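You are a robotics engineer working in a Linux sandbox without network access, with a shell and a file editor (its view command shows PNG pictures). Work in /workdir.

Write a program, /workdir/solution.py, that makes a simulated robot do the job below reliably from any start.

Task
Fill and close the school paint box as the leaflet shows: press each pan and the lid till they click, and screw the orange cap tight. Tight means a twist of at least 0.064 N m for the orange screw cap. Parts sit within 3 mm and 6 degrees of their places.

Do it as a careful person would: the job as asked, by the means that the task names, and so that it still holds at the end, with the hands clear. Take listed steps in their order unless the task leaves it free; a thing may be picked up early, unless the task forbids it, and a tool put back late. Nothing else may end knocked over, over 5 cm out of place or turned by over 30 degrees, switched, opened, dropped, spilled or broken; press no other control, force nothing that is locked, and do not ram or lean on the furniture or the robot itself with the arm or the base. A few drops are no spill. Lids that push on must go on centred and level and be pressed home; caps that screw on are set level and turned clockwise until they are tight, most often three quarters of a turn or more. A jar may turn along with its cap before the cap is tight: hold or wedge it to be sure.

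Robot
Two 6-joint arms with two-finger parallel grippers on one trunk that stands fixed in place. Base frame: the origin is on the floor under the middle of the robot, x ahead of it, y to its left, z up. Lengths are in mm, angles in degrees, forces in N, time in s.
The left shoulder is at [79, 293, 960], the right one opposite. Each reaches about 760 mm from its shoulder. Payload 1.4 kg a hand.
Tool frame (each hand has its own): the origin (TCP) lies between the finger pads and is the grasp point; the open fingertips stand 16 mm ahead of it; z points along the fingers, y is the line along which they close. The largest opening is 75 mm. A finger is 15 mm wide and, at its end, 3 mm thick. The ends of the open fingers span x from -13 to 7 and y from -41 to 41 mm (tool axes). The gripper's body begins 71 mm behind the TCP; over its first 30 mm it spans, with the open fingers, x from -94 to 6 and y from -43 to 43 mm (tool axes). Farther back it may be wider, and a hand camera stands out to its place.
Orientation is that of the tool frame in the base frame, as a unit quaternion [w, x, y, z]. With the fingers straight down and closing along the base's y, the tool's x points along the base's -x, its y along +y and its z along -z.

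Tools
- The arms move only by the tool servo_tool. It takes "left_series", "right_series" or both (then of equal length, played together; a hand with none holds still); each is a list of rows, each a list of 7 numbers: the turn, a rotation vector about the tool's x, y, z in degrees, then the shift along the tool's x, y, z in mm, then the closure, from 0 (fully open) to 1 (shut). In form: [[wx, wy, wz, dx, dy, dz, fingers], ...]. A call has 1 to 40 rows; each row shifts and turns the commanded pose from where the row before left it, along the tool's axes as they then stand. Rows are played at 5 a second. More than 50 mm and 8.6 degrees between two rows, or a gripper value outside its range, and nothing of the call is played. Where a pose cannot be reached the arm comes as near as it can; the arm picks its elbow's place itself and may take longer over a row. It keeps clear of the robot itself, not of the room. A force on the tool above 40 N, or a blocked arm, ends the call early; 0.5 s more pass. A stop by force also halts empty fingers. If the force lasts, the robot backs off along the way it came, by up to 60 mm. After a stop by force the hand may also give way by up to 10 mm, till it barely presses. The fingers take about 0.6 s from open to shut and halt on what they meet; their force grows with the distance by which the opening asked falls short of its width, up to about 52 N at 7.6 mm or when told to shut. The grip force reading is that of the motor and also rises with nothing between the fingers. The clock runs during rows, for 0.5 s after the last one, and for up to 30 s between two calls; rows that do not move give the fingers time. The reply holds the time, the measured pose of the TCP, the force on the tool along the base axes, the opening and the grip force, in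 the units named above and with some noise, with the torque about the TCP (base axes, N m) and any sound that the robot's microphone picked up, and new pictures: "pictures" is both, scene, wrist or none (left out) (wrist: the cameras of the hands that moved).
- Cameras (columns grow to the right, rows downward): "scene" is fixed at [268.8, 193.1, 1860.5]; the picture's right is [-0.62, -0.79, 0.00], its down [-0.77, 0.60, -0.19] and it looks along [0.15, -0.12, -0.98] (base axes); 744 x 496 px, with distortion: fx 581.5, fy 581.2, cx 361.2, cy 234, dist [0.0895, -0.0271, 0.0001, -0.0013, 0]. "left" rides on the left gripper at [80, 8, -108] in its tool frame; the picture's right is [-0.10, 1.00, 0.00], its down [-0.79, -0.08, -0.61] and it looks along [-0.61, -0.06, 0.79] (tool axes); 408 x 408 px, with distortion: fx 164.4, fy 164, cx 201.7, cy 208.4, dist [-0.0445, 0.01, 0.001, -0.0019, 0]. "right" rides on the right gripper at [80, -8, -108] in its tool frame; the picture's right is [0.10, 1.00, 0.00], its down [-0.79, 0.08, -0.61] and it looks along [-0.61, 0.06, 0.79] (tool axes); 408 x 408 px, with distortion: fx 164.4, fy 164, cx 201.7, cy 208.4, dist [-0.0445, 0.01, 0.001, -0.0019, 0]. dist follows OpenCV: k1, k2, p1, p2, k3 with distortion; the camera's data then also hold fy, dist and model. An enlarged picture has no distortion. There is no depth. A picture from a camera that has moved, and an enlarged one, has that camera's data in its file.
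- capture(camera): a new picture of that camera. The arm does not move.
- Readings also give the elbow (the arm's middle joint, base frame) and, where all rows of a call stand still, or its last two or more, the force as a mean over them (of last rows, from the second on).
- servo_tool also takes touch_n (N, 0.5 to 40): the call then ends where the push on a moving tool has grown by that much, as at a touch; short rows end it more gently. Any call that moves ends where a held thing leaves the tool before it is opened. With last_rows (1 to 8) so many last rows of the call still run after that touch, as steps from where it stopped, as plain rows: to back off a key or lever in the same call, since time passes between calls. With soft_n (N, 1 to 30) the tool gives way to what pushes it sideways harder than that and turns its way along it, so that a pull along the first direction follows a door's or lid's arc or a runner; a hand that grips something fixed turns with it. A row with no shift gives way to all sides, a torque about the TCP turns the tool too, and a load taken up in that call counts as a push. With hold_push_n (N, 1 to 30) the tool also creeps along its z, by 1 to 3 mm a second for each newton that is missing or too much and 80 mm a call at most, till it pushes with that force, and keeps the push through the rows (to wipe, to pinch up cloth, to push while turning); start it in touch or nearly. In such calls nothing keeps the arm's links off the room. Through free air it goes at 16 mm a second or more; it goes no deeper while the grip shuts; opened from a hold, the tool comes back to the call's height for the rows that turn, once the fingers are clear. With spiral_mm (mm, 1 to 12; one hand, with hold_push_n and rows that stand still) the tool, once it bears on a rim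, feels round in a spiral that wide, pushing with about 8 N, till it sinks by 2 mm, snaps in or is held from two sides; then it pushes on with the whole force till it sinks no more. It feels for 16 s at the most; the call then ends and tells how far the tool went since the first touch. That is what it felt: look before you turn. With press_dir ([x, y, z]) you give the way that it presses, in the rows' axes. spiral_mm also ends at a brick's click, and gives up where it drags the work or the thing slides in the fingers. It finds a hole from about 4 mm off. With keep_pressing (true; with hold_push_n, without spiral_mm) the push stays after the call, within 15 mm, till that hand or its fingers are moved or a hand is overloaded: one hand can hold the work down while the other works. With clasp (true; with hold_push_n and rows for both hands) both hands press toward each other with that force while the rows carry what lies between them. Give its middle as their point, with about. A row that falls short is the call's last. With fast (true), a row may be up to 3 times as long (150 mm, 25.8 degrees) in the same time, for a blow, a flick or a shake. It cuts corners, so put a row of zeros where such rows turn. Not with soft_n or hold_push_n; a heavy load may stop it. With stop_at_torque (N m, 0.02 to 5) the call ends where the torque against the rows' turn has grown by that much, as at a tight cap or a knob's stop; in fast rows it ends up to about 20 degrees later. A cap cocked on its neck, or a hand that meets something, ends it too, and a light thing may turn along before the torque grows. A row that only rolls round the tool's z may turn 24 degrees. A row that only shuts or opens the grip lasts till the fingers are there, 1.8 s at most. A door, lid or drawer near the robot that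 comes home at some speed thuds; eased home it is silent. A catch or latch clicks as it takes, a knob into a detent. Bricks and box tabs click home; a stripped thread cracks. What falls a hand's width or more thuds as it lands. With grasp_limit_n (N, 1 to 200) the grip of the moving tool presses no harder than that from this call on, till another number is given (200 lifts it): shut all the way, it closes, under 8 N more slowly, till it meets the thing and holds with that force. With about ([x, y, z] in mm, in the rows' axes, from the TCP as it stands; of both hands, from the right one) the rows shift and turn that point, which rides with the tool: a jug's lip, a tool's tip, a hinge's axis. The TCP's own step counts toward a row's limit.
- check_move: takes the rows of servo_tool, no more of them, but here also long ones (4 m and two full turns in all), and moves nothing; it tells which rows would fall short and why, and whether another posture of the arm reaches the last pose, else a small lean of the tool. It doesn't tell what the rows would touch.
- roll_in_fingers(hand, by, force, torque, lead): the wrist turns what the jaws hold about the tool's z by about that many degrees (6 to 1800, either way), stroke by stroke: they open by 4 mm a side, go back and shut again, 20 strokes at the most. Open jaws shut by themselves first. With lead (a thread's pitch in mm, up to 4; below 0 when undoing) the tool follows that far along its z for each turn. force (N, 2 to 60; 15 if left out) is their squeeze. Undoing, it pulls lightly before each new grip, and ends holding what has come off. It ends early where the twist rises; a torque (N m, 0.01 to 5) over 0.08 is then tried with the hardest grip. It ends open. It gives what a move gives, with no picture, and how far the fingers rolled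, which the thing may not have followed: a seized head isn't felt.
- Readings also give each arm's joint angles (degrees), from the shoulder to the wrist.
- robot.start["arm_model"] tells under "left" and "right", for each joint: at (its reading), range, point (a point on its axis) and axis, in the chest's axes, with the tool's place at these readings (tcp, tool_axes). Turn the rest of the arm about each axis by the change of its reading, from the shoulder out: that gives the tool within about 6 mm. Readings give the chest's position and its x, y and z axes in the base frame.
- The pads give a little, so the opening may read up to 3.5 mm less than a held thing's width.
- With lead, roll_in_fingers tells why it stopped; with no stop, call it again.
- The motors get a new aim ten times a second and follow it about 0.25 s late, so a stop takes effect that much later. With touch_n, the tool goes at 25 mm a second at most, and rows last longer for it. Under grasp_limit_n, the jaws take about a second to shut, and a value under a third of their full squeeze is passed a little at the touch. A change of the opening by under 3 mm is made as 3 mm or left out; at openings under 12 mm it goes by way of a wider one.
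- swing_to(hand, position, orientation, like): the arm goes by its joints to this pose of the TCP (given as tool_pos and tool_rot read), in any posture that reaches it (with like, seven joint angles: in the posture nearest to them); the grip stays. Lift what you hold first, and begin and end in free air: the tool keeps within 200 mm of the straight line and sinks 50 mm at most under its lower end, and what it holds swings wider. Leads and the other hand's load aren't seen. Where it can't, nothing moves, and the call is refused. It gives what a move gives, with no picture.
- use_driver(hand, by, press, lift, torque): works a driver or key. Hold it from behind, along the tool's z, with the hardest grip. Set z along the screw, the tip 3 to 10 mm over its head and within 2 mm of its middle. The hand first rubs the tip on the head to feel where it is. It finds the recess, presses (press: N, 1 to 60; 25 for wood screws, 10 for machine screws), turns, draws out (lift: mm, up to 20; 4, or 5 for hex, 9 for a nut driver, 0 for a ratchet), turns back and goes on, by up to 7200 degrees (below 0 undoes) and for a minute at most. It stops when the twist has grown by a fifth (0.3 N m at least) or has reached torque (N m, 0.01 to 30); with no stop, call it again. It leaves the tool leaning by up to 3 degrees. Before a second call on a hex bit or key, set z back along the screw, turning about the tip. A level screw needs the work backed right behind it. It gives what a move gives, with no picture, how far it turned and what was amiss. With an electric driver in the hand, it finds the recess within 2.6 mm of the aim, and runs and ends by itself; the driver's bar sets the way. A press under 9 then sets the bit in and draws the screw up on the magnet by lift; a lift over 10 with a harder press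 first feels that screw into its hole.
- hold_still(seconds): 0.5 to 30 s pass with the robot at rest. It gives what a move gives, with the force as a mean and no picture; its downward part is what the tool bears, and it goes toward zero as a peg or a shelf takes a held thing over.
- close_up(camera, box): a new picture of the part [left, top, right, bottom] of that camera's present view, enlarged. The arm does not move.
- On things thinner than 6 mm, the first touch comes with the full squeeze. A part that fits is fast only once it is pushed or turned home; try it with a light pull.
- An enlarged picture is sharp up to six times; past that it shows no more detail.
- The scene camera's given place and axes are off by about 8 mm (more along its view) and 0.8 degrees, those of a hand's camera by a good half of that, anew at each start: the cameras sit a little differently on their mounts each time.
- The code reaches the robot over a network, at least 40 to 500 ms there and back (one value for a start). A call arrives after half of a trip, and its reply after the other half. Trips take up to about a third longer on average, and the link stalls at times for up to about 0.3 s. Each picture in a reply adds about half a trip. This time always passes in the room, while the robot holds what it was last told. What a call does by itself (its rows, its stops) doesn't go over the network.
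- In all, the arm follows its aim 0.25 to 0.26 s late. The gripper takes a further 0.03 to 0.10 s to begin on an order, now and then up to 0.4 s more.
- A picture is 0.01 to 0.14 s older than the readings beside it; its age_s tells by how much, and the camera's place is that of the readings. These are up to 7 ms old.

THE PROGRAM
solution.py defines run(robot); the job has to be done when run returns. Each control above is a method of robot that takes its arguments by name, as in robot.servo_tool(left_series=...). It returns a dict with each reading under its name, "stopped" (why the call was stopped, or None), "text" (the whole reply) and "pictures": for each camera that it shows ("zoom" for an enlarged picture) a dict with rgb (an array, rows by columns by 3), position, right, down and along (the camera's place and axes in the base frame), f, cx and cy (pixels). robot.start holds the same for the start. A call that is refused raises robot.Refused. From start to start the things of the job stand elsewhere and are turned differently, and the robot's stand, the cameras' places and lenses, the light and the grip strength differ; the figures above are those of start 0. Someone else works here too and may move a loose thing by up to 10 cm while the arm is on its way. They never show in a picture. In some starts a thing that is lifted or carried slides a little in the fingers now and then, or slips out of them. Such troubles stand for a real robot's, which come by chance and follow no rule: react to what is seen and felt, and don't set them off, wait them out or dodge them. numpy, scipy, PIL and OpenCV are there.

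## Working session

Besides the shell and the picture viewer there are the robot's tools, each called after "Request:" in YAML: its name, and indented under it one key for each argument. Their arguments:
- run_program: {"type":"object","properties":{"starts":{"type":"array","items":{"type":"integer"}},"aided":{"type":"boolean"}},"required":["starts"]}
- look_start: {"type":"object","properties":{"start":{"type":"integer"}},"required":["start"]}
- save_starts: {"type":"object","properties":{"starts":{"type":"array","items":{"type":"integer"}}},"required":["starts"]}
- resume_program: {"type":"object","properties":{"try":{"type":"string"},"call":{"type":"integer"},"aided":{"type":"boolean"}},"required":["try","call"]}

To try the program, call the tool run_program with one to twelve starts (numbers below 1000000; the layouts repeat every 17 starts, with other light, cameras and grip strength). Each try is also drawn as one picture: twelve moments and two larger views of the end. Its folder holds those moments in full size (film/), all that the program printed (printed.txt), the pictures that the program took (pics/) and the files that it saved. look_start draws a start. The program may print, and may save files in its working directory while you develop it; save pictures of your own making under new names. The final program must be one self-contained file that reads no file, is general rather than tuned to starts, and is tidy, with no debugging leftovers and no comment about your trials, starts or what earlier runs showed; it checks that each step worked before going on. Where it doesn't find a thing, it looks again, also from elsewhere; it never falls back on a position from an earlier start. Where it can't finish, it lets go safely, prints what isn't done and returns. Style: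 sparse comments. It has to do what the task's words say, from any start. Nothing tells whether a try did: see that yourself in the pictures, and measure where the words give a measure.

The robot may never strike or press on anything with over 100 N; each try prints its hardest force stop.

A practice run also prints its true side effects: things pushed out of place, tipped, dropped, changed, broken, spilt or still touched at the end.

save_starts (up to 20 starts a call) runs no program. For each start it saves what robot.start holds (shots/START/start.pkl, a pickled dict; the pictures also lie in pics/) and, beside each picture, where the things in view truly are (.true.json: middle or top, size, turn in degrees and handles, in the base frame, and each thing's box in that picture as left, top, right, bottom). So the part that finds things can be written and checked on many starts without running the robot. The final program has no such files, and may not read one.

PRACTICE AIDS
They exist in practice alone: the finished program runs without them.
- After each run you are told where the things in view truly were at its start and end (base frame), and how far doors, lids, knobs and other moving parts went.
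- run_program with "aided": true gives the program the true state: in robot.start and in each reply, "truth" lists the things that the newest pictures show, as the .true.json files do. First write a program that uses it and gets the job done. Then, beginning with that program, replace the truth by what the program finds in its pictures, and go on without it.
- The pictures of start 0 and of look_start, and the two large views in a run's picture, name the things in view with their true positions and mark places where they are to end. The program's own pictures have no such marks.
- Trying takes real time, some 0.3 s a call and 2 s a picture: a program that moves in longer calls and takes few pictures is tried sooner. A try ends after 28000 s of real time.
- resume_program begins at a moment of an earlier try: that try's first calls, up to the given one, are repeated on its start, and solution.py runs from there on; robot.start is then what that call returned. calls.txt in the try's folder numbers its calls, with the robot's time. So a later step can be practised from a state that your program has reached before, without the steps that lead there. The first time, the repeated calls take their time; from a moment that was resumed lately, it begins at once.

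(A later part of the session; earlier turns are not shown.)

```bash
cd /workdir && cat src/35_terrain.py src/40_shapes.py src/45_search.py src/46_spot.py
```

```text
# ---------------------------------------------------------------- what stands on the table

TABLE = -12.0
BOARD = np.array([[-155.0, -415.0], [125.0, 415.0]])


class Terrain:
    """The height of the table and of all that is on it, on a millimetre grid."""

    LOW, SIZE = np.array([-480, -720]), np.array([800, 1440])

    def __init__(self, height=None):
        self.height = np.full(self.SIZE, TABLE, np.float32) if height is None else height

    def copy(self):
        return Terrain(self.height.copy())

    def add(self, points):
        cells = (np.asarray(points)[:, :2] - self.LOW).round().astype(np.int32)
        low, high = np.clip(cells.min(0), 0, self.SIZE), np.clip(cells.max(0) + 1, 0, self.SIZE)
        patch = self.height[low[0]:high[0], low[1]:high[1]]
        if patch.size:
            cover = cv2.fillConvexPoly(np.zeros(patch.shape, np.uint8), cv2.convexHull((cells - low)[:, ::-1].copy()), 1)
            np.maximum(patch, np.max(np.asarray(points)[:, 2]), out=patch, where=cover > 0)

    def widened(self, margin, steps=0, drop=0.0):
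        """Everything grown sideways by margin, then by further steps of 2 mm that each lie lower by drop."""
        height = cv2.dilate(self.height, np.ones((2 * margin + 1,) * 2, np.uint8))
        for _ in range(steps):
            height = np.maximum(height, cv2.dilate(height, np.ones((5, 5), np.uint8)) - drop)
        return Terrain(height)

    def at(self, points):
        cells = np.clip((points[..., :2] - self.LOW + 0.5).astype(np.int32), 0, self.SIZE - 1)
        return self.height[cells[..., 0], cells[..., 1]]

    def clearance(self, points):
        return (points[..., 2] - self.at(points)).min(-1)


def furniture(box):
    """The fixed things around the empty box, whose pose in the base frame is given."""
    terrain = Terrain()
    terrain.add(corners((*BOARD[0], 0), (*BOARD[1], 0)))
    terrain.add(corners((152, -200, 0), (300, 200, 250)))  # the leaflet on its stand
    terrain.add(apply(inv(box), corners((-200, -520, 0), (150, 520, 895))))  # the robot's trunk
    for hand in HANDS:
        terrain.add(apply(inv(box), arm_root(hand) + corners((-55, -55, 0), (55, 55, 80))))
    terrain.add(corners((*-BOX_HALF, 0), (*BOX_HALF, 6)))
    for side, (near, far) in itertools.product((-1, 1), (((72, -120), BOX_HALF), ((-75, 117), BOX_HALF))):
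        terrain.add(corners((*near, 0), (*far, 12)) * (side, side, 1))
    for centre, size, kind in box_tops():
        if kind > 0:
            terrain.add(centre + corners((*-size / 2, 0), (*size / 2, 0)))
    return terrain


# ---------------------------------------------------------------- the parts' shapes

class Solid:
    """A convex piece with rounded edges. Each edge point lies between two faces, with normals a and b."""

    sign, creased = 0, True

    def outline(self, eye):
        """The fields of Edges, and which of them are in sight, for eyes of shape (..., 3)."""
        sight = unit(eye[..., None, :] - self.base)
        a, b = (sight * self.a).sum(-1), (sight * self.b).sum(-1)
        ridge = unit(self.a + self.b)
        rim = a * b < 0
        out = unit(np.cross(self.along, sight))
        out *= np.sign((out * ridge).sum(-1, keepdims=True) + 1e-9)
        radius = np.broadcast_to(self.radius, len(self.base))
        points = self.base + radius[:, None] * np.where(rim[..., None], out, ridge)
        blur = np.where(rim, 0.12, 0.12 + 0.25 * radius)
        crease = (np.minimum(a, b) > 0.3) & self.creased
        return points, np.broadcast_to(self.along, points.shape), out, 0 * a + self.sign, blur, rim | crease

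    def hull(self):
        return self.base + self.a * np.max(self.radius) + self.b * np.max(self.radius)

    def crossing(self, eye, way, axes):
        first, last = ((self.centre + side * (self.half - 0.3) - eye)[..., axes] / way[..., axes] for side in (-1, 1))
        return np.minimum(first, last).max(-1), np.maximum(first, last).min(-1)


class Block(Solid):
    def __init__(self, size, radius, height=0.0, step=2.5):
        self.half, self.radius, self.centre = np.divide(size, 2), radius, height * Z
        rows = []
        for i, sa, sb in itertools.product(range(3), (-1, 1), (-1, 1)):
            along, a, b = np.roll(np.eye(3), -i, 0) * [[1], [sa], [sb]]
            n = round(2 * (self.half[i] - radius) / step)
            rows += [(self.centre + (a + b + along * (2 * k + 1 - n) / n) * (self.half - radius), along, a, b)
                     for k in range(n)]
        self.base, self.along, self.a, self.b = np.swapaxes(rows, 0, 1)

    def faces(self):
        """For each way to pinch it: the closing axis, the width, and the half size of the face that the pads meet."""
        return [(axis, 2 * self.half[axis], self.half - 0.5 * np.max(self.radius)) for axis in range(3)]

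    def hull(self):
        return self.centre + corners(-self.half, self.half)

    def hides(self, eye, points):
        enter, leave = self.crossing(eye, points - eye + 1e-9, [0, 1, 2])
        return (enter < leave) & (enter < 1)


class Drum(Solid):
    def __init__(self, width, length, radius, height=0.0, step=2.5):
        self.half, self.radius, self.centre = np.array([width, width, length]) / 2, radius, height * Z
        n = round(np.pi * width / step)
        self.a = np.tile(rot(Z, np.arange(n) * 2 * np.pi / n) @ X, (2, 1))
        self.b = np.repeat([Z, -Z], n, 0)
        self.base, self.along = self.centre + (self.a + self.b) * (self.half - radius), np.cross(Z, self.a)
        n = round(length / step)
        self.levels = np.tile((2 * np.arange(n) + 1 - n) / n * (length / 2 - radius), 2)

    def faces(self):
        return [(0, 2 * self.half[0], np.array([9, 2, self.half[2] - 0.5]))]

    def outline(self, eye):
        toward = unit(eye * (1, 1, 0))[..., None, :]
        lean = np.minimum(self.half[0] / norm(eye[..., :2]), 1)[..., None, None]
        sides = np.repeat([-1, 1], len(self.levels) // 2)[:, None]
        out = lean * toward + np.sqrt(1 - lean ** 2) * sides * np.cross(Z, toward)
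        points = self.centre + out * self.half[0] + self.levels[:, None] * Z
        steep = np.broadcast_to((norm(unit(eye)[..., :2]) > 0.3)[..., None], points.shape[:-1])
        flanks = points, np.broadcast_to(Z, points.shape), out, np.zeros(steep.shape), np.full(steep.shape, 0.25), steep
        return [np.concatenate(pair, eye.ndim - 1) for pair in zip(super().outline(eye), flanks)]

    def hides(self, eye, points):
        way = points - eye + 1e-9
        enter, leave = self.crossing(eye, way, [2])
        square = (way[..., :2] ** 2).sum(-1)
        nearest = -(eye * way)[..., :2].sum(-1) / square
        depth = ((self.half[0] - 0.3) ** 2 - ((eye + nearest[..., None] * way)[..., :2] ** 2).sum(-1)) / square
        chord = np.sqrt(np.maximum(depth, 0))
        enter, leave = np.maximum(enter, nearest - chord), np.minimum(leave, nearest + chord)
        return (enter < leave) & (enter < 1)


class Lathe:
    """A slender piece turned about z, given as rows of height and radius."""

    def __init__(self, profile, marks, step=2.5):
        self.heights, self.radii = np.transpose(profile)
        self.levels = np.tile(np.arange(self.heights[0] + 1, self.heights[-1], step), 2)
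        self.marks, self.centre = np.repeat(marks, 3), 0 * Z

    def faces(self):
        return [(0, 2 * self.radii.max(), np.array([9, 1.5, 14]))]

    def hull(self):
        half = np.array([self.radii.max(), self.radii.max(), self.heights[-1]])
        return corners(-half, half)

    def outline(self, eye):
        toward = unit(eye * (1, 1, 0))[..., None, :]
        flank = np.repeat([-1, 1], len(self.levels) // 2)[:, None] * np.cross(Z, toward)
        ring = unit(toward + np.resize([-0.6, 0, 0.6], len(self.marks))[:, None] * np.cross(Z, toward))
        out, levels = np.concatenate([flank, ring], -2), np.r_[self.levels, self.marks]
        points = out * np.interp(levels, self.heights, self.radii)[:, None] + levels[:, None] * Z
        along = np.concatenate([0 * flank + Z, np.cross(Z, ring)], -2)
        out = np.concatenate([flank, 0 * ring + Z], -2)
        seen = norm(unit(eye[..., None, :] - points)[..., :2]) > 0.3
        return points, along, out, np.zeros(seen.shape), np.full(seen.shape, 0.2), seen

    def hides(self, eye, points):
        way = points - eye + 1e-9
        nearest = -(eye * way)[..., :2].sum(-1) / (way[..., :2] ** 2).sum(-1)
        spot = eye + nearest[..., None] * way
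        return (nearest < 1) & (norm(spot[..., :2]) < np.interp(spot[..., 2], self.heights, self.radii, 0, 0))


class Shell(Block):
    """A block of clear, bluish plastic: only its rim shows, and it hides nothing."""

    sign, creased = 2, False

    def hides(self, eye, points):
        return np.zeros(points.shape[:-1], bool)


class Mouth:
    """The rim of a round opening in a face that looks up (side 1) or down (-1)."""

    def __init__(self, width, height, side, step=2.5):
        n = round(np.pi * width / step)
        self.out, self.side = rot(Z, np.arange(n) * 2 * np.pi / n) @ X, side
        self.points = height * Z + self.out * width / 2

    def outline(self, eye):
        seen = unit(eye[..., None, :] - self.points)[..., 2] * self.side > 0.25
        points, along, out = (np.broadcast_to(v, seen.shape + (3,)) for v in (self.points, np.cross(Z, self.out), self.out))
        return points, along, out, np.full(seen.shape, -1), np.full(seen.shape, 0.15), seen

    @staticmethod
    def hides(eye, points):
        return np.zeros(points.shape[:-1], bool)


class Shape:
    """A part made of pieces, about the middle of its size. It is held by the first piece; turns leave it the same."""

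    def __init__(self, name, size, pieces, turns):
        self.name, self.half, self.pieces, self.turns = name, np.divide(size, 2), pieces, np.array(turns)
        self.corners = corners(-self.half, self.half)
        self.rim = np.concatenate([np.linspace(a, b, int(norm(a - b) / 15) + 2) for a, b in itertools.combinations(self.corners, 2)
                                   if np.sum(a != b) == 1])
        self.hulls = [piece.hull() for piece in pieces if not isinstance(piece, Mouth)]

    def outline(self, eye):
        parts = []
        for piece in self.pieces:
            *fields, seen = piece.outline(eye)
            for other in self.pieces:
                if other is not piece:
                    seen = seen & ~other.hides(eye[..., None, :], fields[0])
            parts.append((*fields, seen))
        return [np.concatenate(field, eye.ndim - 1) for field in zip(*parts)]

    def edges(self, view, place):
        *fields, seen = self.outline((view.eye - place[:3, 3]) @ place[:3, :3])
        return Edges(*fields)[seen]

    def hides(self, place, eye, points):
        start, ends = (eye - place[:3, 3]) @ place[:3, :3], (points - place[:3, 3]) @ place[:3, :3]
        return np.any([piece.hides(start, ends) for piece in self.pieces], 0)


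class Pan(Shape):
    """A white body with a cake of paint on top. The rim around the cake is brighter than what borders on it."""

    def __init__(self):
        body, cake = Block((22, 32, 13.5), 1.2, -0.75), Block((19.6, 29.6, 1.5), 0.7, 6.75)
        upper, foot = body.a[:, 2] + body.b[:, 2] > 0, cake.a[:, 2] + cake.b[:, 2] < 0
        body.sign, body.creased, cake.creased = upper * 1, ~upper, False
        cake.base[foot] += (cake.a + cake.b)[foot] * cake.radius
        cake.radius = cake.radius * ~foot
        super().__init__("pan", (22, 32, 15), [body, cake], spins(2))

    def outline(self, eye):
        points, along, out, sign, blur, seen = super().outline(eye)
        body, eye = self.pieces[0], eye[..., None, :]
        beside = points + 0.6 * out
        on_rim = body.hides(eye, eye + 2 * (beside - eye)) & (np.arange(seen.shape[-1]) >= len(body.base))
        return points, along, out, np.where(on_rim, -1, sign), blur, seen


def spins(n):
    return list(rot(Z, np.arange(n) * 2 * np.pi / n))


ANY_WAY_UP = spins(2) + [turn @ rot(X, np.pi) for turn in spins(2)]
PAN = Pan()
WELL = Shape("well", (34, 34, 25.3), [Block((34, 34, 18), 3.9, -3.65), Drum(24, 7.3, 0.3, 9), Mouth(21.3, 12.65, 1)], spins(4))
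DABBER = Shape("dabber", (36, 26, 18), [Block((36, 26, 18), 2.8)], ANY_WAY_UP)
ERASER = Shape("eraser", (40, 18, 15), [Block((40, 18, 15), 2)], ANY_WAY_UP)
CAP = Shape("cap", (31.7, 31.7, 12), [Drum(31.7, 12, 1.4)], spins(24))
BRUSH = Shape("brush", (9, 9, 152), [Lathe(((-76, 2.7), (-60, 3.5), (-40, 4.3), (34, 4.3), (45, 3.8), (56, 3.5), (62, 4.1),
                                             (66, 3.5), (71, 2.5), (76, 0.6)), (-76, 34, 56))], spins(24))
LID = Shape("lid", (150, 240, 35.4), [Block((12, 60, 14), 2, 24.7), Shell((149.8, 239.8, 35.4), 0.3, 0, 4)], spins(2))


# ---------------------------------------------------------------- finding a part's pose

def turned_up(ups, step):
    """Orientations that bring each of these directions of a part to the top, at every yaw."""
    axis = np.cross(ups, Z) + 1e-6 * X
    upright = Rotation.from_rotvec(unit(axis) * np.arccos(np.clip(ups[:, 2:], -1, 1))).as_matrix()
    return (rot(Z, np.arange(0, 360, step) * DEG)[:, None] @ upright).reshape(-1, 3, 3)


def sphere(n):
    k = np.arange(n) + 0.5
    z = 1 - 2 * k / n
    return np.c_[np.sqrt(1 - z * z) * np.cos(2.39996 * k), np.sqrt(1 - z * z) * np.sin(2.39996 * k), z]


def angle_between(a, b, turns):
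    """The least angle from orientations a to b, for a part that these turns leave unchanged."""
    trace = np.einsum("...ij,kij->...k", a, b @ turns)
    return np.arccos(np.clip((trace.max(-1) - 1) / 2, -1, 1))


def distinct(orientations, turns, apart, most=None):
    kept, left = [], np.arange(len(orientations))
    while len(left) and len(kept) != most:
        kept.append(left[0])
        left = left[angle_between(orientations[left], orientations[left[0]], turns) > apart]
    return np.array(kept)


class Patch:
    """How clearly edges of each direction show in a view around a point, as seen straight along the ray to it."""

    CELL, SIZE, WAYS = 0.75, 124, 8

    def __init__(self, view, point):
        self.eye, self.point = view.eye, point
        self.ahead, self.distance = unit(point - view.eye), norm(point - view.eye)
        first = unit(np.cross(view.cam[:3, 1], self.ahead))
        self.axes = np.array([first, np.cross(self.ahead, first)])
        half = self.CELL * self.SIZE / 2
        uv = view.pixels(point + grid((-half, -half), (half, half), 0, self.CELL)[..., :2] @ self.axes)[0]
        blur = max(0.35 * self.CELL * view.f / self.distance, 0.1)
        rgb = view.sample(cv2.GaussianBlur(view.rgb, (0, 0), blur), uv)
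        self.seen = cv2.erode((view.sample(view.clear, uv) > 0.99).astype(np.float32), np.ones((3, 3)))
        slopes = np.gradient(rgb, axis=(0, 1))
        whole = np.sqrt((slopes[0] ** 2 + slopes[1] ** 2).sum(-1)) + 1e-6
        floor = 3 * np.median(whole[self.seen > 0]) if self.seen.any() else 1
        self.maps = []
        for angle in np.arange(self.WAYS) * np.pi / self.WAYS:
            across = norm(np.cos(angle) * slopes[0] + np.sin(angle) * slopes[1])
            clear = (across ** 2 / (across ** 2 + floor ** 2) * (across / whole) ** 8).astype(np.float32)
            clear = cv2.GaussianBlur(cv2.dilate(clear, np.ones((3, 3))), (0, 0), 1)
            self.maps.append((clear - 0.3) * self.seen)
        self.maps = np.array(self.maps).ravel()

    def scan(self, sketch, orientations, reach):
        """For each orientation the best score within reach, and the sideways shift that gives it."""
        points, along, _, _, _, seen = sketch.outline((self.eye - self.point) @ orientations)
        frames = np.swapaxes(orientations, 1, 2) @ np.c_[self.axes.T, self.ahead]
        order = np.argsort(~seen, 1, kind="stable")[:, :seen.sum(1).max()]
        points, along = (np.take_along_axis(v, order[..., None], 1) @ frames for v in (points, along))
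        seen = np.take_along_axis(seen, order, 1) * norm(along[..., :2])
        cells = points[..., :2] / (1 + points[..., 2:] / self.distance) / self.CELL + self.SIZE / 2
        ways = np.round(np.arctan2(along[..., 0], -along[..., 1]) / np.pi * self.WAYS).astype(int) % self.WAYS
        steps = np.arange(-(reach // 1.5), reach // 1.5 + 1).astype(int) * 2
        shifts = np.array([s for s in itertools.product(steps, steps) if norm(s) * self.CELL <= reach])
        index = (ways * self.SIZE ** 2 + cells.round() @ (self.SIZE, 1)).astype(np.int32)
        weights = seen.astype(np.float32)
        scores = np.array([(self.maps.take(index + s, mode="clip") * weights).sum(1) for s in shifts @ (self.SIZE, 1)])
        return scores.max(0), shifts[scores.argmax(0)] * self.CELL @ self.axes


@functools.cache
def orientations_of(sketch):
    """All ways in which a part can lie, and a factor that favours the flat ones."""
    flat = turned_up(np.r_[np.eye(3), -np.eye(3)], 7.5)
    every = np.r_[flat, turned_up(sphere(230), 360 / 27)]
    kept = distinct(every, sketch.turns, 5 * DEG)
    return every[kept], 1 + 0.08 * (kept < len(flat))


SKETCHES = {shape: Shape(shape.name, 2 * shape.half, pieces, turns) for shape, pieces, turns in (
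    (PAN, [Block((21.5, 31.5, 14.2), 1, 0, 4.5)], ANY_WAY_UP),
    (WELL, [Block((34, 34, 18), 3.9, -3.65, 5), Drum(24, 7.3, 0.3, 9, 5), Mouth(21.3, 12.65, 1, 5)], spins(4)),
    (DABBER, [Block((36, 26, 18), 2.8, 0, 4.5)], ANY_WAY_UP),
    (ERASER, [Block((40, 18, 15), 2, 0, 4.5)], ANY_WAY_UP),
    (CAP, [Drum(31.7, 12, 1.4, 0, 4)], spins(24) + [turn @ rot(X, np.pi) for turn in spins(24)]))}


def search(shape, views, patches, reach=9.0):
    """The best fit of a shape that lies any way up near the patches' point."""
    sketch = SKETCHES[shape]
    ways, favour = orientations_of(sketch)
    scores, shifts = map(np.array, zip(*(patch.scan(sketch, ways, reach) for patch in patches)))
    order, fits = np.argsort(-scores.sum(0) * favour), []
    axes = np.array([patch.axes for patch in patches])
    for k in order[distinct(ways[order], sketch.turns, 20 * DEG, 5)]:
        seen = np.einsum("vij,vj->vi", axes, shifts[:, k])
        shift = np.linalg.lstsq(np.r_[axes.reshape(-1, 3), 0.15 * np.eye(3)], np.r_[seen.ravel(), 0, 0, 0])[0]
        rest = np.array([(s - a.T @ a @ shift) @ v.cam[:3, :2] for s, a, v in zip(shifts[:, k], axes, views)])
        for flip in (np.eye(3), rot(X, np.pi))[:1 + (shape is PAN)]:
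            fits.append(Fit(shape.edges, views, pose(ways[k] @ flip, patches[0].point + shift), sigmas(5, 10),
                            (2.5, 1.5, 1, 0.7), slack=1.5, shifts=rest))
    return max(fits, key=lambda fit: fit.merit)


def unhidden(shape, terrain):
    """A model that gives those edges of a shape that the terrain does not hide."""
    def model(view, place):
        edges = shape.edges(view, place)
        points, eye = apply(view.frame @ place, edges.points), apply(view.frame, [view.eye])
        path = points[:, None] + unit(eye - points)[:, None] * np.arange(2, 30, 3)[:, None]
        return edges[terrain.clearance(path) > 0]
    return model


def track(shape, view, place, spread, axis, model=None):
    """Finds a part near where it was, when it may have shifted, and turned a little about an axis."""
    model = model or shape.edges
    fits = [Fit(model, [view], place, spread, (4, 3, 2, 1, 0.7) if shape in SKETCHES else (9, 6, 4, 3, 2, 1))]
    if fits[0].share < 0.85:
        ways = rot(axis, np.arange(-24, 25, 6) * DEG) @ place[:3, :3]
        if shape in SKETCHES:
            scores, shifts = Patch(view, place[:3, 3]).scan(SKETCHES[shape], ways, 12)
            starts = [pose(ways[k], place[:3, 3] + shifts[k]) for k in np.argsort(-scores)[:2]]
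        else:
            starts = pose(ways, place[:3, 3])
        fits += [Fit(model, [view], start, 2 * spread, (4, 3, 2, 1, 0.7), place) for start in starts]
    return max(fits, key=lambda fit: fit.merit)


def enclosed_spots(view, middle, reach, cell=1.25):
    """Points near the middle that edges surround as they would a small part, each with a score up to 1."""
    points = grid(middle[:2] - reach, middle[:2] + reach, 5, cell)
    rgb, seen = top_view(view, points)
    if not seen.any():
        return []
    seen = ndimage.binary_erosion(seen, iterations=4)
    slopes = np.gradient(cv2.GaussianBlur(np.log(rgb + 12), (0, 0), 0.8), axis=(0, 1))
    whole = np.sqrt((slopes[0] ** 2 + slopes[1] ** 2).sum(-1)) + 1e-9
    floor, sides = max(4 * np.quantile(whole[seen], 0.4), 0.025) if seen.any() else 1, []
    for angle in np.arange(16) * np.pi / 8:
        way = np.array([np.cos(angle), np.sin(angle)])
        across = norm(way[0] * slopes[0] + way[1] * slopes[1])
        clear = (across ** 2 / (across ** 2 + floor ** 2) * (across / whole) ** 2 * seen).astype(np.float32)
        ray = np.zeros((41, 41), np.uint8)
        ray[tuple((20 + np.outer(np.arange(5, 24) / cell, way)).round().astype(int).T)] = 1
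        sides.append(cv2.dilate(clear, ray, borderValue=0))
    score = cv2.GaussianBlur(np.sort(sides, 0)[:6].mean(0), (0, 0), 4 / cell)
    peaks = (score == ndimage.maximum_filter(score, 25)) & (score > 0.12)
    return list(zip(score[peaks], points[peaks]))


def streak(view, middle, reach, channel, height):
    """The longest slender patch of strong red (channel 0), or of blue (2) beside the box: its length and its pose."""
    points = grid(middle[:2] - reach, middle[:2] + reach, height, 1.0)
    rgb, seen = top_view(view, points)
    if not seen.any():
        return 0, None
    rgb = rgb / np.median(rgb[seen] / rgb[seen].mean(-1, keepdims=True), 0)
    rival = rgb[..., 1:].max(-1) if channel == 0 else rgb[..., 0]
    ground = view.on_plane(view.pixels(points)[0], 5)
    beside = (abs(ground[..., :2]) > BOX_HALF + 6).any(-1) | (channel == 0)
    strong = seen & (rgb[..., channel] > 1.5 * rival + 4) & beside & ((points[..., 0] < 140) | (abs(points[..., 1]) > 280))
    labels, count = ndimage.label(ndimage.binary_opening(strong, iterations=2))
    best = 0, None
    for k in range(1, count + 1):
        spots = points[labels == k]
        spread, axes = np.linalg.eigh(np.cov(spots[:, :2].T))
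        width, length = np.sqrt(12 * spread)
        if length > max(2.4 * width, 45, best[0]) and width < 28:
            best = length, pose(rot(Z, np.arctan2(axes[1, 1], axes[0, 1])), spots.mean(0))
    return best


def cake_line(view, place):
    """How deep the dark line is that a cake on this pan's top would draw inside the rim, as a share of the brightness."""
    depths = []
    for out, along in ((X, Y), (-X, Y), (Y, X), (-Y, X)):
        points = 6 * Z + np.linspace(-0.7, 0.7, 40)[:, None] * along * PAN.half + out * PAN.half
        rgb, seen = top_view(view, apply(place, points + np.arange(-4.5, 0.1, 0.15)[:, None, None] * out))
        if seen.all():
            level = rgb.mean((1, 2))
            brim = np.minimum(np.maximum.accumulate(level), np.maximum.accumulate(level[::-1])[::-1])
            depths.append((brim - level).max() / level.max())
    return max(depths, default=0.0)


# For the two long parts: the colour channel and height of their streak, and their likely poses in its frame.
STREAKS = {BRUSH: (0, 14.0, [pose(rot(Y, way * np.pi / 2), (21 * way, 0, -2)) for way in (1, -1)]),
           LID: (2, 45.0, [pose(rot(Z, np.pi / 2) @ rot(X, lean * DEG), (0, 0, -28)) for lean in (0, -3, 3)])}


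def fit_long(shape, views, point):
    channel, height, poses = STREAKS[shape]
    places = [streak(view, point, 110, channel, height)[1] for view in views]
    fits = [Fit(shape.edges, views, place @ way, sigmas(8, 4), (10, 8, 6, 4, 3, 2, 1.2), slack=1.5)
            for place in places if place is not None for way in poses]
    return max(fits, key=lambda fit: fit.merit, default=None)


HUES = {DABBER: (1.0, 0.82, 0.2), ERASER: (0.22, 0.62, 0.4), CAP: (1.0, 0.45, 0.18)}
PAINTS = {"white": (1.0, 1.0, 1.0), "yellow": (1.03, 0.84, 0.22), "orange": (1.0, 0.48, 0.22),
          "red": (0.78, 0.21, 0.22), "pink": (0.98, 0.57, 0.73), "purple": (0.45, 0.29, 0.66),
          "blue": (0.24, 0.37, 0.76), "teal": (0.19, 0.58, 0.63), "green": (0.26, 0.59, 0.3),
          "brown": (0.47, 0.32, 0.25), "grey": (0.58, 0.58, 0.63), "black": (0.24, 0.24, 0.25)}


def shows_hue(view, point, hue):
    rgb, seen = top_view(view, grid(point[:2] - 15, point[:2] + 15, point[2], 1.0))
    rgb = rgb[seen] / surroundings(view, point)
    chroma = rgb / (rgb.sum(-1, keepdims=True) + 1e-3) - 1 / 3
    return np.sum((norm(chroma) > 0.08) & (unit(chroma) @ unit(hue - np.mean(hue)) > 0.95)) > 60


def paint_seen(view, place):
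    """The colour of a pan's cake, with its white rim as 1, or None if the view does not show it."""
    colour = face_colour(view, place, PAN)
    rim, seen = top_view(view, apply(place, Edges.rectangle(6 * Z, (21, 31), 0, 1.0).points)[None])
    if colour is None or seen.mean() < 0.5:
        return None
    grey = surroundings(view, place[:3, 3])
    return colour / grey * grey.mean() / np.quantile(rim[seen].mean(-1), 0.87)


def identify(views, point):
    """The small part that lies at the point, as its shape and fit, or None."""
    patches, fits = [Patch(view, point) for view in views], {}
    for reach, shape in itertools.product((9, 18), SKETCHES):
        if shape not in HUES or any(shows_hue(view, point, HUES[shape]) for view in views):
            fit = search(shape, views, patches, reach)
            fits[shape] = max(fit, fits.get(shape, fit), key=lambda f: f.merit)
        found = max(fits, key=lambda s: fits[s].merit)
        if fits[found].share > (0.65 if shape is CAP else 0.85):
            break
    fit = fits[found]
    if fit.share < 0.6:
        return None
    if found in (PAN, CAP) and is_flipped(found, views, fit):
        fit = Fit(found.edges, views, fit.pose @ pose(rot(X, np.pi)), sigmas(5, 10), (2.5, 1.5, 1, 0.7),
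                  slack=1.5, shifts=fit.shifts)
    return found, fit


def face_colour(view, place, shape):
    """The colour in the middle of a part's top, or None if the view does not show it."""
    top = apply(place, grid(-0.5 * shape.half, 0.5 * shape.half, shape.half[2], 1.0))
    rgb, seen = top_view(view, top)
    if seen.mean() > 0.5 and unit(view.eye - place[:3, 3]) @ place[:3, 2] > 0.3:
        return np.median(rgb[seen], 0)
    return None


def is_flipped(shape, views, fit):
    """Whether top and bottom are mistaken for each other: a pan's top has its cake, and a cap is dark inside."""
    votes = []
    for (k, view), side in itertools.product(enumerate(views), (1, -1)):
        place = fit.seen_by(view, k) @ pose(rot(X, (side < 0) * np.pi))
        colour = face_colour(view, place, shape)
        if colour is None:
            continue
        around = surroundings(view, place[:3, 3])
        if shape is CAP:
            votes.append(side if colour[0] > 0.45 * around[0] else -side)
        elif np.ptp(colour / around) > 0.25 * (colour / around).max():
            votes.append(3 * side)
        else:
            votes.append(side * np.clip(cake_line(view, place) / 0.02 - 1, -1, 3))
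    return sum(votes) < 0 if votes else shape is CAP and fit.pose[2, 2] < 0


def surroundings(view, point):
    """The colour of the grey ground around a part."""
    ring = rot(Z, np.arange(60) * 6 * DEG) @ X * np.array([24, 28, 32])[:, None, None]
    rgb, seen = top_view(view, ring + point)
    return np.median(rgb[seen], 0) + 1 if seen.any() else np.full(3, 128.0)
```

```bash
cd /workdir && cat src/50_arm.py src/55_grasp.py src/57_steps.py
```

```text
# ---------------------------------------------------------------- one arm

STIFFNESS = np.array([80e3, 80e3, 80e3, 10e3, 10e3, 10e3])  # N mm per radian
JOINT_LOW, JOINT_HIGH = np.array([[-100, -25, 25, -76, -75, -113], [100, 100, 160, 76, 75, 113]]) * DEG
STRETCH = 505.0


def camera_pose(pic):
    axes = Rotation.from_matrix(np.transpose([pic["right"], pic["down"], pic["along"]]))
    return pose(axes.as_matrix(), pic["position"])


def between(a, b, shares):
    step, shares = gap(a, b), np.asarray(shares)[:, None]
    return pose(Rotation.from_rotvec(shares * step[3:]).as_matrix() @ a[:3, :3], a[:3, 3] + shares * step[:3])


class Arm:
    """Moves and looks with one arm. Poses given to it are true ones, in the box's frame."""

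    def __init__(self, robot, hand, box):
        self.robot, self.hand, self.clicks = robot, hand, 0
        self.note(robot.start)
        self.aim, self.asked = self.read, self.opening
        self.goal, self.trim, self.adrift, self.parked = self.q, np.zeros(6), True, False
        self.cal = Calibration(hand, box, inv(self.read) @ camera_pose(robot.start["pictures"][hand]))

    def note(self, reply):
        w, x, y, z = reply[self.hand + "_tool_rot"]
        self.read = pose(Rotation.from_quat([x, y, z, w]).as_matrix(), reply[self.hand + "_tool_pos"])
        self.q = joints(self.hand, self.read)[0]
        self.opening = reply[self.hand + "_gripper_width"]
        self.reply = reply
        self.listen(reply)

    def listen(self, reply):
        self.clicks += any(line.startswith("heard") and "snap" in line for line in reply["text"].splitlines())

    @property
    def tool(self):
        return self.cal.tool(self.q)

    def room(self, tool):
        """Joint readings for tool poses, and the margin to the arm's limits (mm or degrees; below 0: out of reach)."""
        q, stretch = self.cal.joints(tool)
        return q, np.minimum(np.minimum(q - JOINT_LOW, JOINT_HIGH - q).min(-1) / DEG, STRETCH - stretch)

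    def play(self, qs, opening=None, may_stop=False, **options):
        """Runs through these joint commands, one a row. If it may stop, returns why it did, or None."""
        self.asked = self.asked if opening is None else opening
        closure, aims, last = float(np.clip(1 - self.asked / OPEN, 0, 1)), [], self.aim
        for aim in chain(self.hand, np.asarray(qs))[0]:
            step = gap(last, aim)
            n = int(max(norm(step[:3]) / 48, norm(step[3:]) / (8.4 * DEG))) + 1
            aims += list(between(last, aim, np.arange(1, n + 1) / n))
            last = aim
        for first in range(0, len(aims), 40):
            part = np.array(aims[first:first + 40])
            steps = inv(np.r_[[self.aim], part[:-1]]) @ part
            rows = np.c_[log(steps) / DEG, steps[:, :3, 3], np.full(len(part), closure)].round(5)
            self.note(self.robot.servo_tool(**{self.hand + "_series": rows.tolist()}, **options))
            self.aim = part[-1]
            stop = self.reply["stopped"] or ("out of reach" if "out of reach" in self.reply["text"] else None)
            if stop:
                self.aim, self.goal, self.trim, self.adrift = self.read, self.q, np.zeros(6), True
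                if may_stop:
                    return stop
                raise Setback(stop)
        return None

    def anchor(self):
        """Sets the commanded pose outright: at the start and after a stop it is known only roughly."""
        x, y, z, w = Rotation.from_matrix(self.read[:3, :3]).as_quat().tolist()
        self.aim, self.goal, self.trim, self.adrift = self.read, self.q, np.zeros(6), False
        self.note(self.robot.swing_to(hand=self.hand, position=self.aim[:3, 3].tolist(), orientation=[w, x, y, z],
                                      like=self.reply[self.hand + "_joint angles"]))

    def follow(self, qs, opening=None, rest=1, **options):
        self.goal = qs[-1]
        return self.play(np.r_[qs, [qs[-1]] * rest].reshape(-1, 6) + self.trim if rest else qs + self.trim,
                         opening, **options)

    def line(self, start, end, pace):
        step = gap(start, end)
        n = int(max(norm(step[:3]) / pace, norm(step[3:]) / (7 * DEG))) + 1
        return self.cal.joints(between(start, end, np.arange(1, n + 1) / n))[0]

    def slide(self, *tools, pace=20, **options):
        """Goes straight from pose to pose, by pace mm a row."""
        stops = (self.cal.tool(self.goal),) + tools
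        return self.follow(np.concatenate([self.line(a, b, pace) for a, b in zip(stops, stops[1:])]), **options)

    def settle(self, within=0.7, tries=3):
        """Makes up for what the soft joints fall short of their goal."""
        for _ in range(tries):
            miss = gap(self.tool, self.cal.tool(self.goal))
            if norm(miss[:3]) < within and norm(miss[3:]) < 0.8 * DEG:
                break
            self.trim = self.trim + 0.8 * (self.goal - self.q)
            self.follow([self.goal])

    def nudge(self, step):
        """Adds a small step to all commands that follow."""
        tool = self.cal.tool(self.goal)
        self.trim = self.trim + self.cal.joints(moved(tool, step))[0] - self.cal.joints(tool)[0]

    def load(self, force, at, moment=(0, 0, 0)):
        """How far beyond its goal each joint must be sent for the tool to push with this force at a point."""
        wrench = np.r_[force, moment + np.cross(at - self.cal.tool(self.goal)[:3, 3], force)]
        return jacobian(self.hand, self.goal).T @ wrench / STIFFNESS

    def press(self, at, forces):
        """Pushes down at a point, harder and harder, until something clicks."""
        trim, clicks = self.trim, self.clicks
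        for force in forces:
            self.trim = trim + self.load(-force * Z, at)
            if self.follow([self.goal], may_stop=True) or self.clicks > clicks:
                break

    def wiggle_down(self, depth, radius, rows=14):
        """Sinks in small circles, so that the held part finds its opening."""
        tool, steps = self.cal.tool(self.goal), np.arange(1, rows + 1)
        radii = radius * np.minimum(1, (rows - steps) / 2)
        path = [moved(tool, (r * np.cos(1.6 * k), r * np.sin(1.6 * k), -depth * k / rows, 0, 0, 0.5 * DEG * r * np.sin(1.1 * k)))
                for k, r in zip(steps, radii)]
        self.follow(self.cal.joints(np.array(path))[0])

    def let_go(self, opening):
        """Takes the strain out of the arm, so that it drags nothing along, and opens the fingers."""
        self.goal = self.q
        self.trim = self.load(-0.7 * Z, self.tool[:3, 3])
        self.follow([self.goal], rest=0, may_stop=True)
        for _ in range(3):
            self.grip(opening, 2, may_stop=True)
            if self.opening > opening - 1.5:
                break
        self.trim = np.zeros(6)

    def rise(self, height, **options):
        self.slide(backed(self.cal.tool(self.goal), height), pace=12, **options)

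    def grip(self, opening, rows=1, **options):
        return self.play([joints(self.hand, self.aim)[0]] * rows, opening, **options)

    def look(self, points=None, margin=0.0):
        """An enlarged picture that holds the points, or the whole view."""
        lens, box = self.robot.start["pictures"][self.hand], np.array([0, 0, 408, 408])
        if points is not None:
            local = apply(inv(self.cal.camera(self.q)), np.reshape(points, (-1, 3)))
            depth = np.maximum(local[:, 2:], 20)
            flat = np.clip(local[:, :2] / depth, -1.5, 1.5)
            uv = flat * (1 + lens["dist"][0] * (flat ** 2).sum(1, keepdims=True)) * lens["f"] + (lens["cx"], lens["cy"])
            pad = margin * lens["f"] / depth * (1 + (flat ** 2).sum(1, keepdims=True))
            low, high = np.clip((uv - pad).min(0), 0, 408), np.clip((uv + pad).max(0), 0, 408)
            half = np.clip((high - low).max() / 2, 34, 204)
            middle = np.clip((low + high) / 2, half, 408 - half)
            box = np.r_[middle - half, middle + half]
        reply = self.robot.close_up(camera=self.hand, box=[int(b) for b in box])
        self.listen(reply)
        pic = reply["pictures"]["zoom"]
        q = joints(self.hand, camera_pose(pic) @ inv(self.cal.seat))[0]
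        view = View(pic, self.cal.camera(q))
        view.q, view.arm, view.tool, view.opening = q, self, self.cal.tool(q), self.opening
        view.block_fingers(view.tool, self.opening)
        return view

    def travel(self, tool, terrain, carried=None, opening=None, above=35.0, **options):
        """Goes by the joints to a pose in free air, raising the shoulder to stay above everything on the way."""
        if self.adrift:
            self.anchor()
        end = self.cal.joints(tool)[0]
        rough = self.cal.tool(self.goal + np.linspace(0, 1, 30)[:, None] * (end - self.goal))
        steps = gap(rough[:-1], rough[1:])
        n = int(np.maximum(norm(steps[:, :3]) / 40, norm(steps[:, 3:]) / (8 * DEG)).sum()) + 2
        qs = self.goal + np.linspace(0, 1, n + 1)[:, None] * (end - self.goal)
        points = hand_points(max(self.asked, opening or 0))
        points = points if carried is None else np.r_[points, carried]
        swept = apply(self.cal.tool(qs), points)
        clear = terrain.clearance(swept)
        way = np.r_[0, np.cumsum(norm(np.diff(swept, axis=0)).max(1))]
        wanted = np.minimum(above, np.minimum(clear[0] + 0.5 * way, clear[-1] + 0.5 * (way[-1] - way)))
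        lift = np.maximum(wanted - clear, 0)
        lift[1:-1] = np.maximum(lift, 0.6 * ndimage.maximum_filter1d(lift, 3))[1:-1]
        qs[:, 1] -= lift / np.maximum(norm(chain(self.hand, qs)[0][:, :2, 3] - arm_root(self.hand)[:2]) - 60, 120)
        self.trim = np.zeros(6)
        return self.follow(qs[1:], opening, **options)

    def vantages(self, target, distance, terrain, slant=20.0, above=25.0):
        """Tool poses that have the target in the picture, slant degrees off the fingers' direction."""
        yaw, tilt = np.meshgrid(np.arange(-135, 136, 15), np.arange(-30, 46, 7.5))
        turns = facing(yaw.ravel(), tilt.ravel())
        spot = self.cal.seat[:3, 3] + distance * (rot(Y, -slant * DEG) @ Z)
        tools = pose(turns, target - turns @ spot)
        q, margin = self.room(tools)
        good = (margin > 0) & (terrain.clearance(apply(tools, hand_points(self.asked))) > above)
        sight = unit(target - (tools @ self.cal.seat)[:, :3, 3])
        return tools[good], sight[good], abs(q - self.goal).max(-1)[good] / DEG

    def find_fingers(self):
        """Learns the camera's seat from the open fingers in its picture."""
        mount = self.cal.mount()
        view = self.look(apply(self.tool, finger_sections(OPEN)[:, :3].reshape(-1, 3)), 6)
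        view.cam, view.clear[2:-2, 2:-2] = mount, 1
        shift = carry_over(view.eye, np.zeros(3))
        outline = finger_outline(OPEN)
        fit = Fit(lambda *_: outline, [view], np.eye(4), shift @ np.diag(sigmas(5, 0.4) ** 2) @ shift.T,
                  (8, 6, 4, 3, 2, 1, 0.7, 0.5))
        if fit.share > 0.65:
            self.cal.add_mount(inv(fit.pose) @ mount, shift.T @ fit.info @ shift / 2)
        return fit.share > 0.65

    def find_box(self, view, edges, learn=True):
        """Corrects the view's camera pose by the box's edges in it. Returns whether they were found."""
        shift = carry_over(view.eye, np.zeros(3))
        doubt = shift @ self.cal.doubt(view.q) @ shift.T
        fit = Fit(lambda *_: edges, [view], np.eye(4), 4 * doubt, (4, 3, 2, 1, 1))
        if fit.share < 0.85 and fit.count > 150:
            for start in box_guesses(view, 50, 2.0)[:3]:
                wide = Fit(lambda *_: edges, [view], start, 9 * doubt + np.diag(sigmas(4, 1) ** 2), (8, 6, 4, 2, 1, 1), np.eye(4))
                fit = max(fit, wide, key=lambda f: f.support)
        view.fit = fit
        if fit.share < 0.75 or fit.support < 60:
            return False
        shift = carry_over(view.eye, fit.pose[:3, 3])
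        view.cam = inv(fit.pose) @ view.cam
        if learn:
            self.cal.add_camera(view.q, view.cam, shift.T @ fit.info @ shift)
        view.tool = view.cam @ inv(self.cal.mount())
        return True


# ---------------------------------------------------------------- ways to hold a part

PAD = np.array([(x, 0, z) for z in np.arange(TIP - 0.5, 3, -1.0) for x in np.arange(-16, 6, 1.0)
                if np.interp(-z, -FINGER[:, 0], FINGER[:, 1]) < x < 5])
NIP = np.array([0, 0, TIP - 4.5])
TURN_STEP = 7.5


YAWS, TILTS = np.arange(-180, 180, 15), np.arange(-37.5, 53, TURN_STEP)
RESTS = turned_up(np.r_[np.eye(3), -np.eye(3)], 15)  # row 6 * yaw + face


def tightness(clearance):
    return np.where(clearance > 1, 2 * np.exp(-(np.maximum(clearance, 1) - 1) / 1.5), np.inf)


def settling(shape, up):
    """For directions in a part's frame that point up: the face that ends on top, and a cost for the fall onto it."""
    reach = np.sort(abs(up) / shape.half, -1)
    axis = (abs(up) / shape.half).argmax(-1)
    face = axis + 3 * (np.take_along_axis(up, axis[..., None], -1)[..., 0] < 0)
    slope, tall = reach[..., 1] / reach[..., 2], shape.half[axis] / shape.half.min()
    return face, np.where((slope < 0.56) & (tall < 2.7), 3 * slope + 0.5 * (tall - 1), np.inf), slope < 0.01


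class Grasps:
    """Tool poses in a part's frame that pinch its body, with the width held and a cost for a poor hold.

    The stances are the pairs of a grasp and a tilt of the hand with which the part can be put on flat ground.
    """

    def __init__(self, shape):
        rows = [row for face in shape.pieces[0].faces() for row in self.pinches(shape, *face)]
        self.tools, self.widths, self.costs = map(np.array, zip(*rows))
        self.kinds = np.array([np.argmax(angle_between(RESTS, rest, shape.turns) < DEG) for rest in RESTS])
        hands, holds = facing(0, TILTS), inv(self.tools)
        turns = hands @ holds[:, None, :3, :3]
        face, fall, level = settling(shape, turns[..., 2, :])
        lowest = (apply(holds, np.concatenate(shape.hulls)) @ hands[:, 2].T).min(1)
        cost = fall + tightness((hand_points(30) @ hands[:, 2].T).min(0) - lowest)
        self.grasp, self.tilt = pairs = np.nonzero(np.isfinite(cost))
        self.stance_costs, self.level = cost[pairs].astype(np.float32), level[pairs]
        nearness = np.einsum("pij,rij->pr", turns[pairs], RESTS) - 9 * (np.arange(len(RESTS)) % 6 != face[pairs][:, None])
        self.rests = self.kinds[(nearness.argmax(1) + 6 * YAWS[:, None] // 15) % len(RESTS)]

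    @staticmethod
    def pinches(shape, axis, width, flat):
        close, u, v = np.roll(np.eye(3), -axis, 0)
        spots = [0 * X] + [way * k for way in (u, v, -u, -v) for k in abs(way) @ flat - np.arange(-1, 8, 1.5) if k > 1]
        sides = (1,) if (shape.turns @ close @ close).min() < -0.99 else (1, -1)
        hand = hand_points(width)
        for side, angle in itertools.product(sides, np.arange(0, 360, TURN_STEP) * DEG):
            ahead = rot(close, angle) @ u
            turn = np.c_[np.cross(side * close, ahead), side * close, ahead]
            for spot in spots + [-ahead * k for k in (-3, 2)]:
                pad = (PAD - NIP) @ turn.T + spot
                touch = np.clip((flat - abs(pad)).min(1) / 2 + 0.5, 0, 1)
                middle = touch @ pad / max(touch.sum(), 1)
                cost = 3 * max(0, 1 - touch.sum() / min(90, 2 * (flat @ u) * (flat @ v))) + norm(middle[:2]) / 8
                if cost < 2.6:
                    tool = pose(turn, shape.pieces[0].centre + spot - turn @ NIP)
                    points = apply(tool, hand)
                    inside = [((points > hull.min(0) - 1) & (points < hull.max(0) + 1)).all(1).any() for hull in shape.hulls[1:]]
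                    if not any(inside):
                        yield tool, width, cost


grasps_of = functools.cache(Grasps)


def way_out(tool):
    """The direction nearest to straight up in which the open fingers can leave a part."""
    closing = tool[..., :3, 1]
    return unit(Z - closing * closing[..., 2:])


def backed(tool, distance):
    return pose(tool[..., :3, :3], tool[..., :3, 3] + distance * way_out(tool))


def strain(arm, tools, widths, terrain, gaps, spare=0.0):
    """The cost of having the tool at these poses: infinite if out of reach or if the hand does not fit in.

    The hand has to fit with the jaws opened past the widths by each of the gaps but the last, which is only wished for.
    """
    widths, cost = np.broadcast_to(widths, tools.shape[:-2]), np.full(tools.shape[:-2], np.inf)
    margin, down = np.full(cost.shape, -1.0), tools[..., 2, 2] < -0.5
    margin[down] = arm.room(tools[down])[1] - spare
    for width in np.unique(widths):
        some = (margin > 0) & (widths == width)
        poses = tools[some]
        *needed, wished = (terrain.clearance(apply(poses, hand_points(min(width + extra, OPEN)))) for extra in gaps)
        cost[some] = (tightness(np.min(needed, 0)) + np.minimum(tightness(wished) / 2, 1.2) + 2 * np.exp(-margin[some] / 5)
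                      + 2 * (1 + poses[:, 2, 2]) + 4 * abs(poses[:, 2, 1]))
    return cost


# ---------------------------------------------------------------- the leaflet's steps

# goal: the part's pose in the box; depth: how far it goes into its place; grip: the squeeze that it is held with.
Step = collections.namedtuple("Step", "name shape goal depth grip")
ACROSS = rot(Z, np.pi / 2)
STEPS = [Step(colour + " pan", PAN, pose(ACROSS, (x, y, 12.5)), 5, 30)
         for colour, (x, y) in zip(PAINTS, itertools.product(PAN_ROWS, PAN_COLUMNS))]
STEPS += [Step("water well", WELL, pose(None, (39, -88, 17.65)), 8, 25),
          Step("cap", CAP, pose(None, (39, -88, 30)), 6.5, 15),
          Step("brush", BRUSH, pose(rot(X, -np.pi / 2), (BRUSH_LINE, 28, 17.5)), 7, 15),
          Step("eraser", ERASER, pose(ACROSS, (-51, -88, 12.5)), 4, 15),
          Step("dabber", DABBER, pose(ACROSS, (-9, -88, 14)), 5, 8),
          Step("lid", LID, pose(None, (0, 0, 24)), 5.5, 50)]
CLICKING = (PAN, LID)
```

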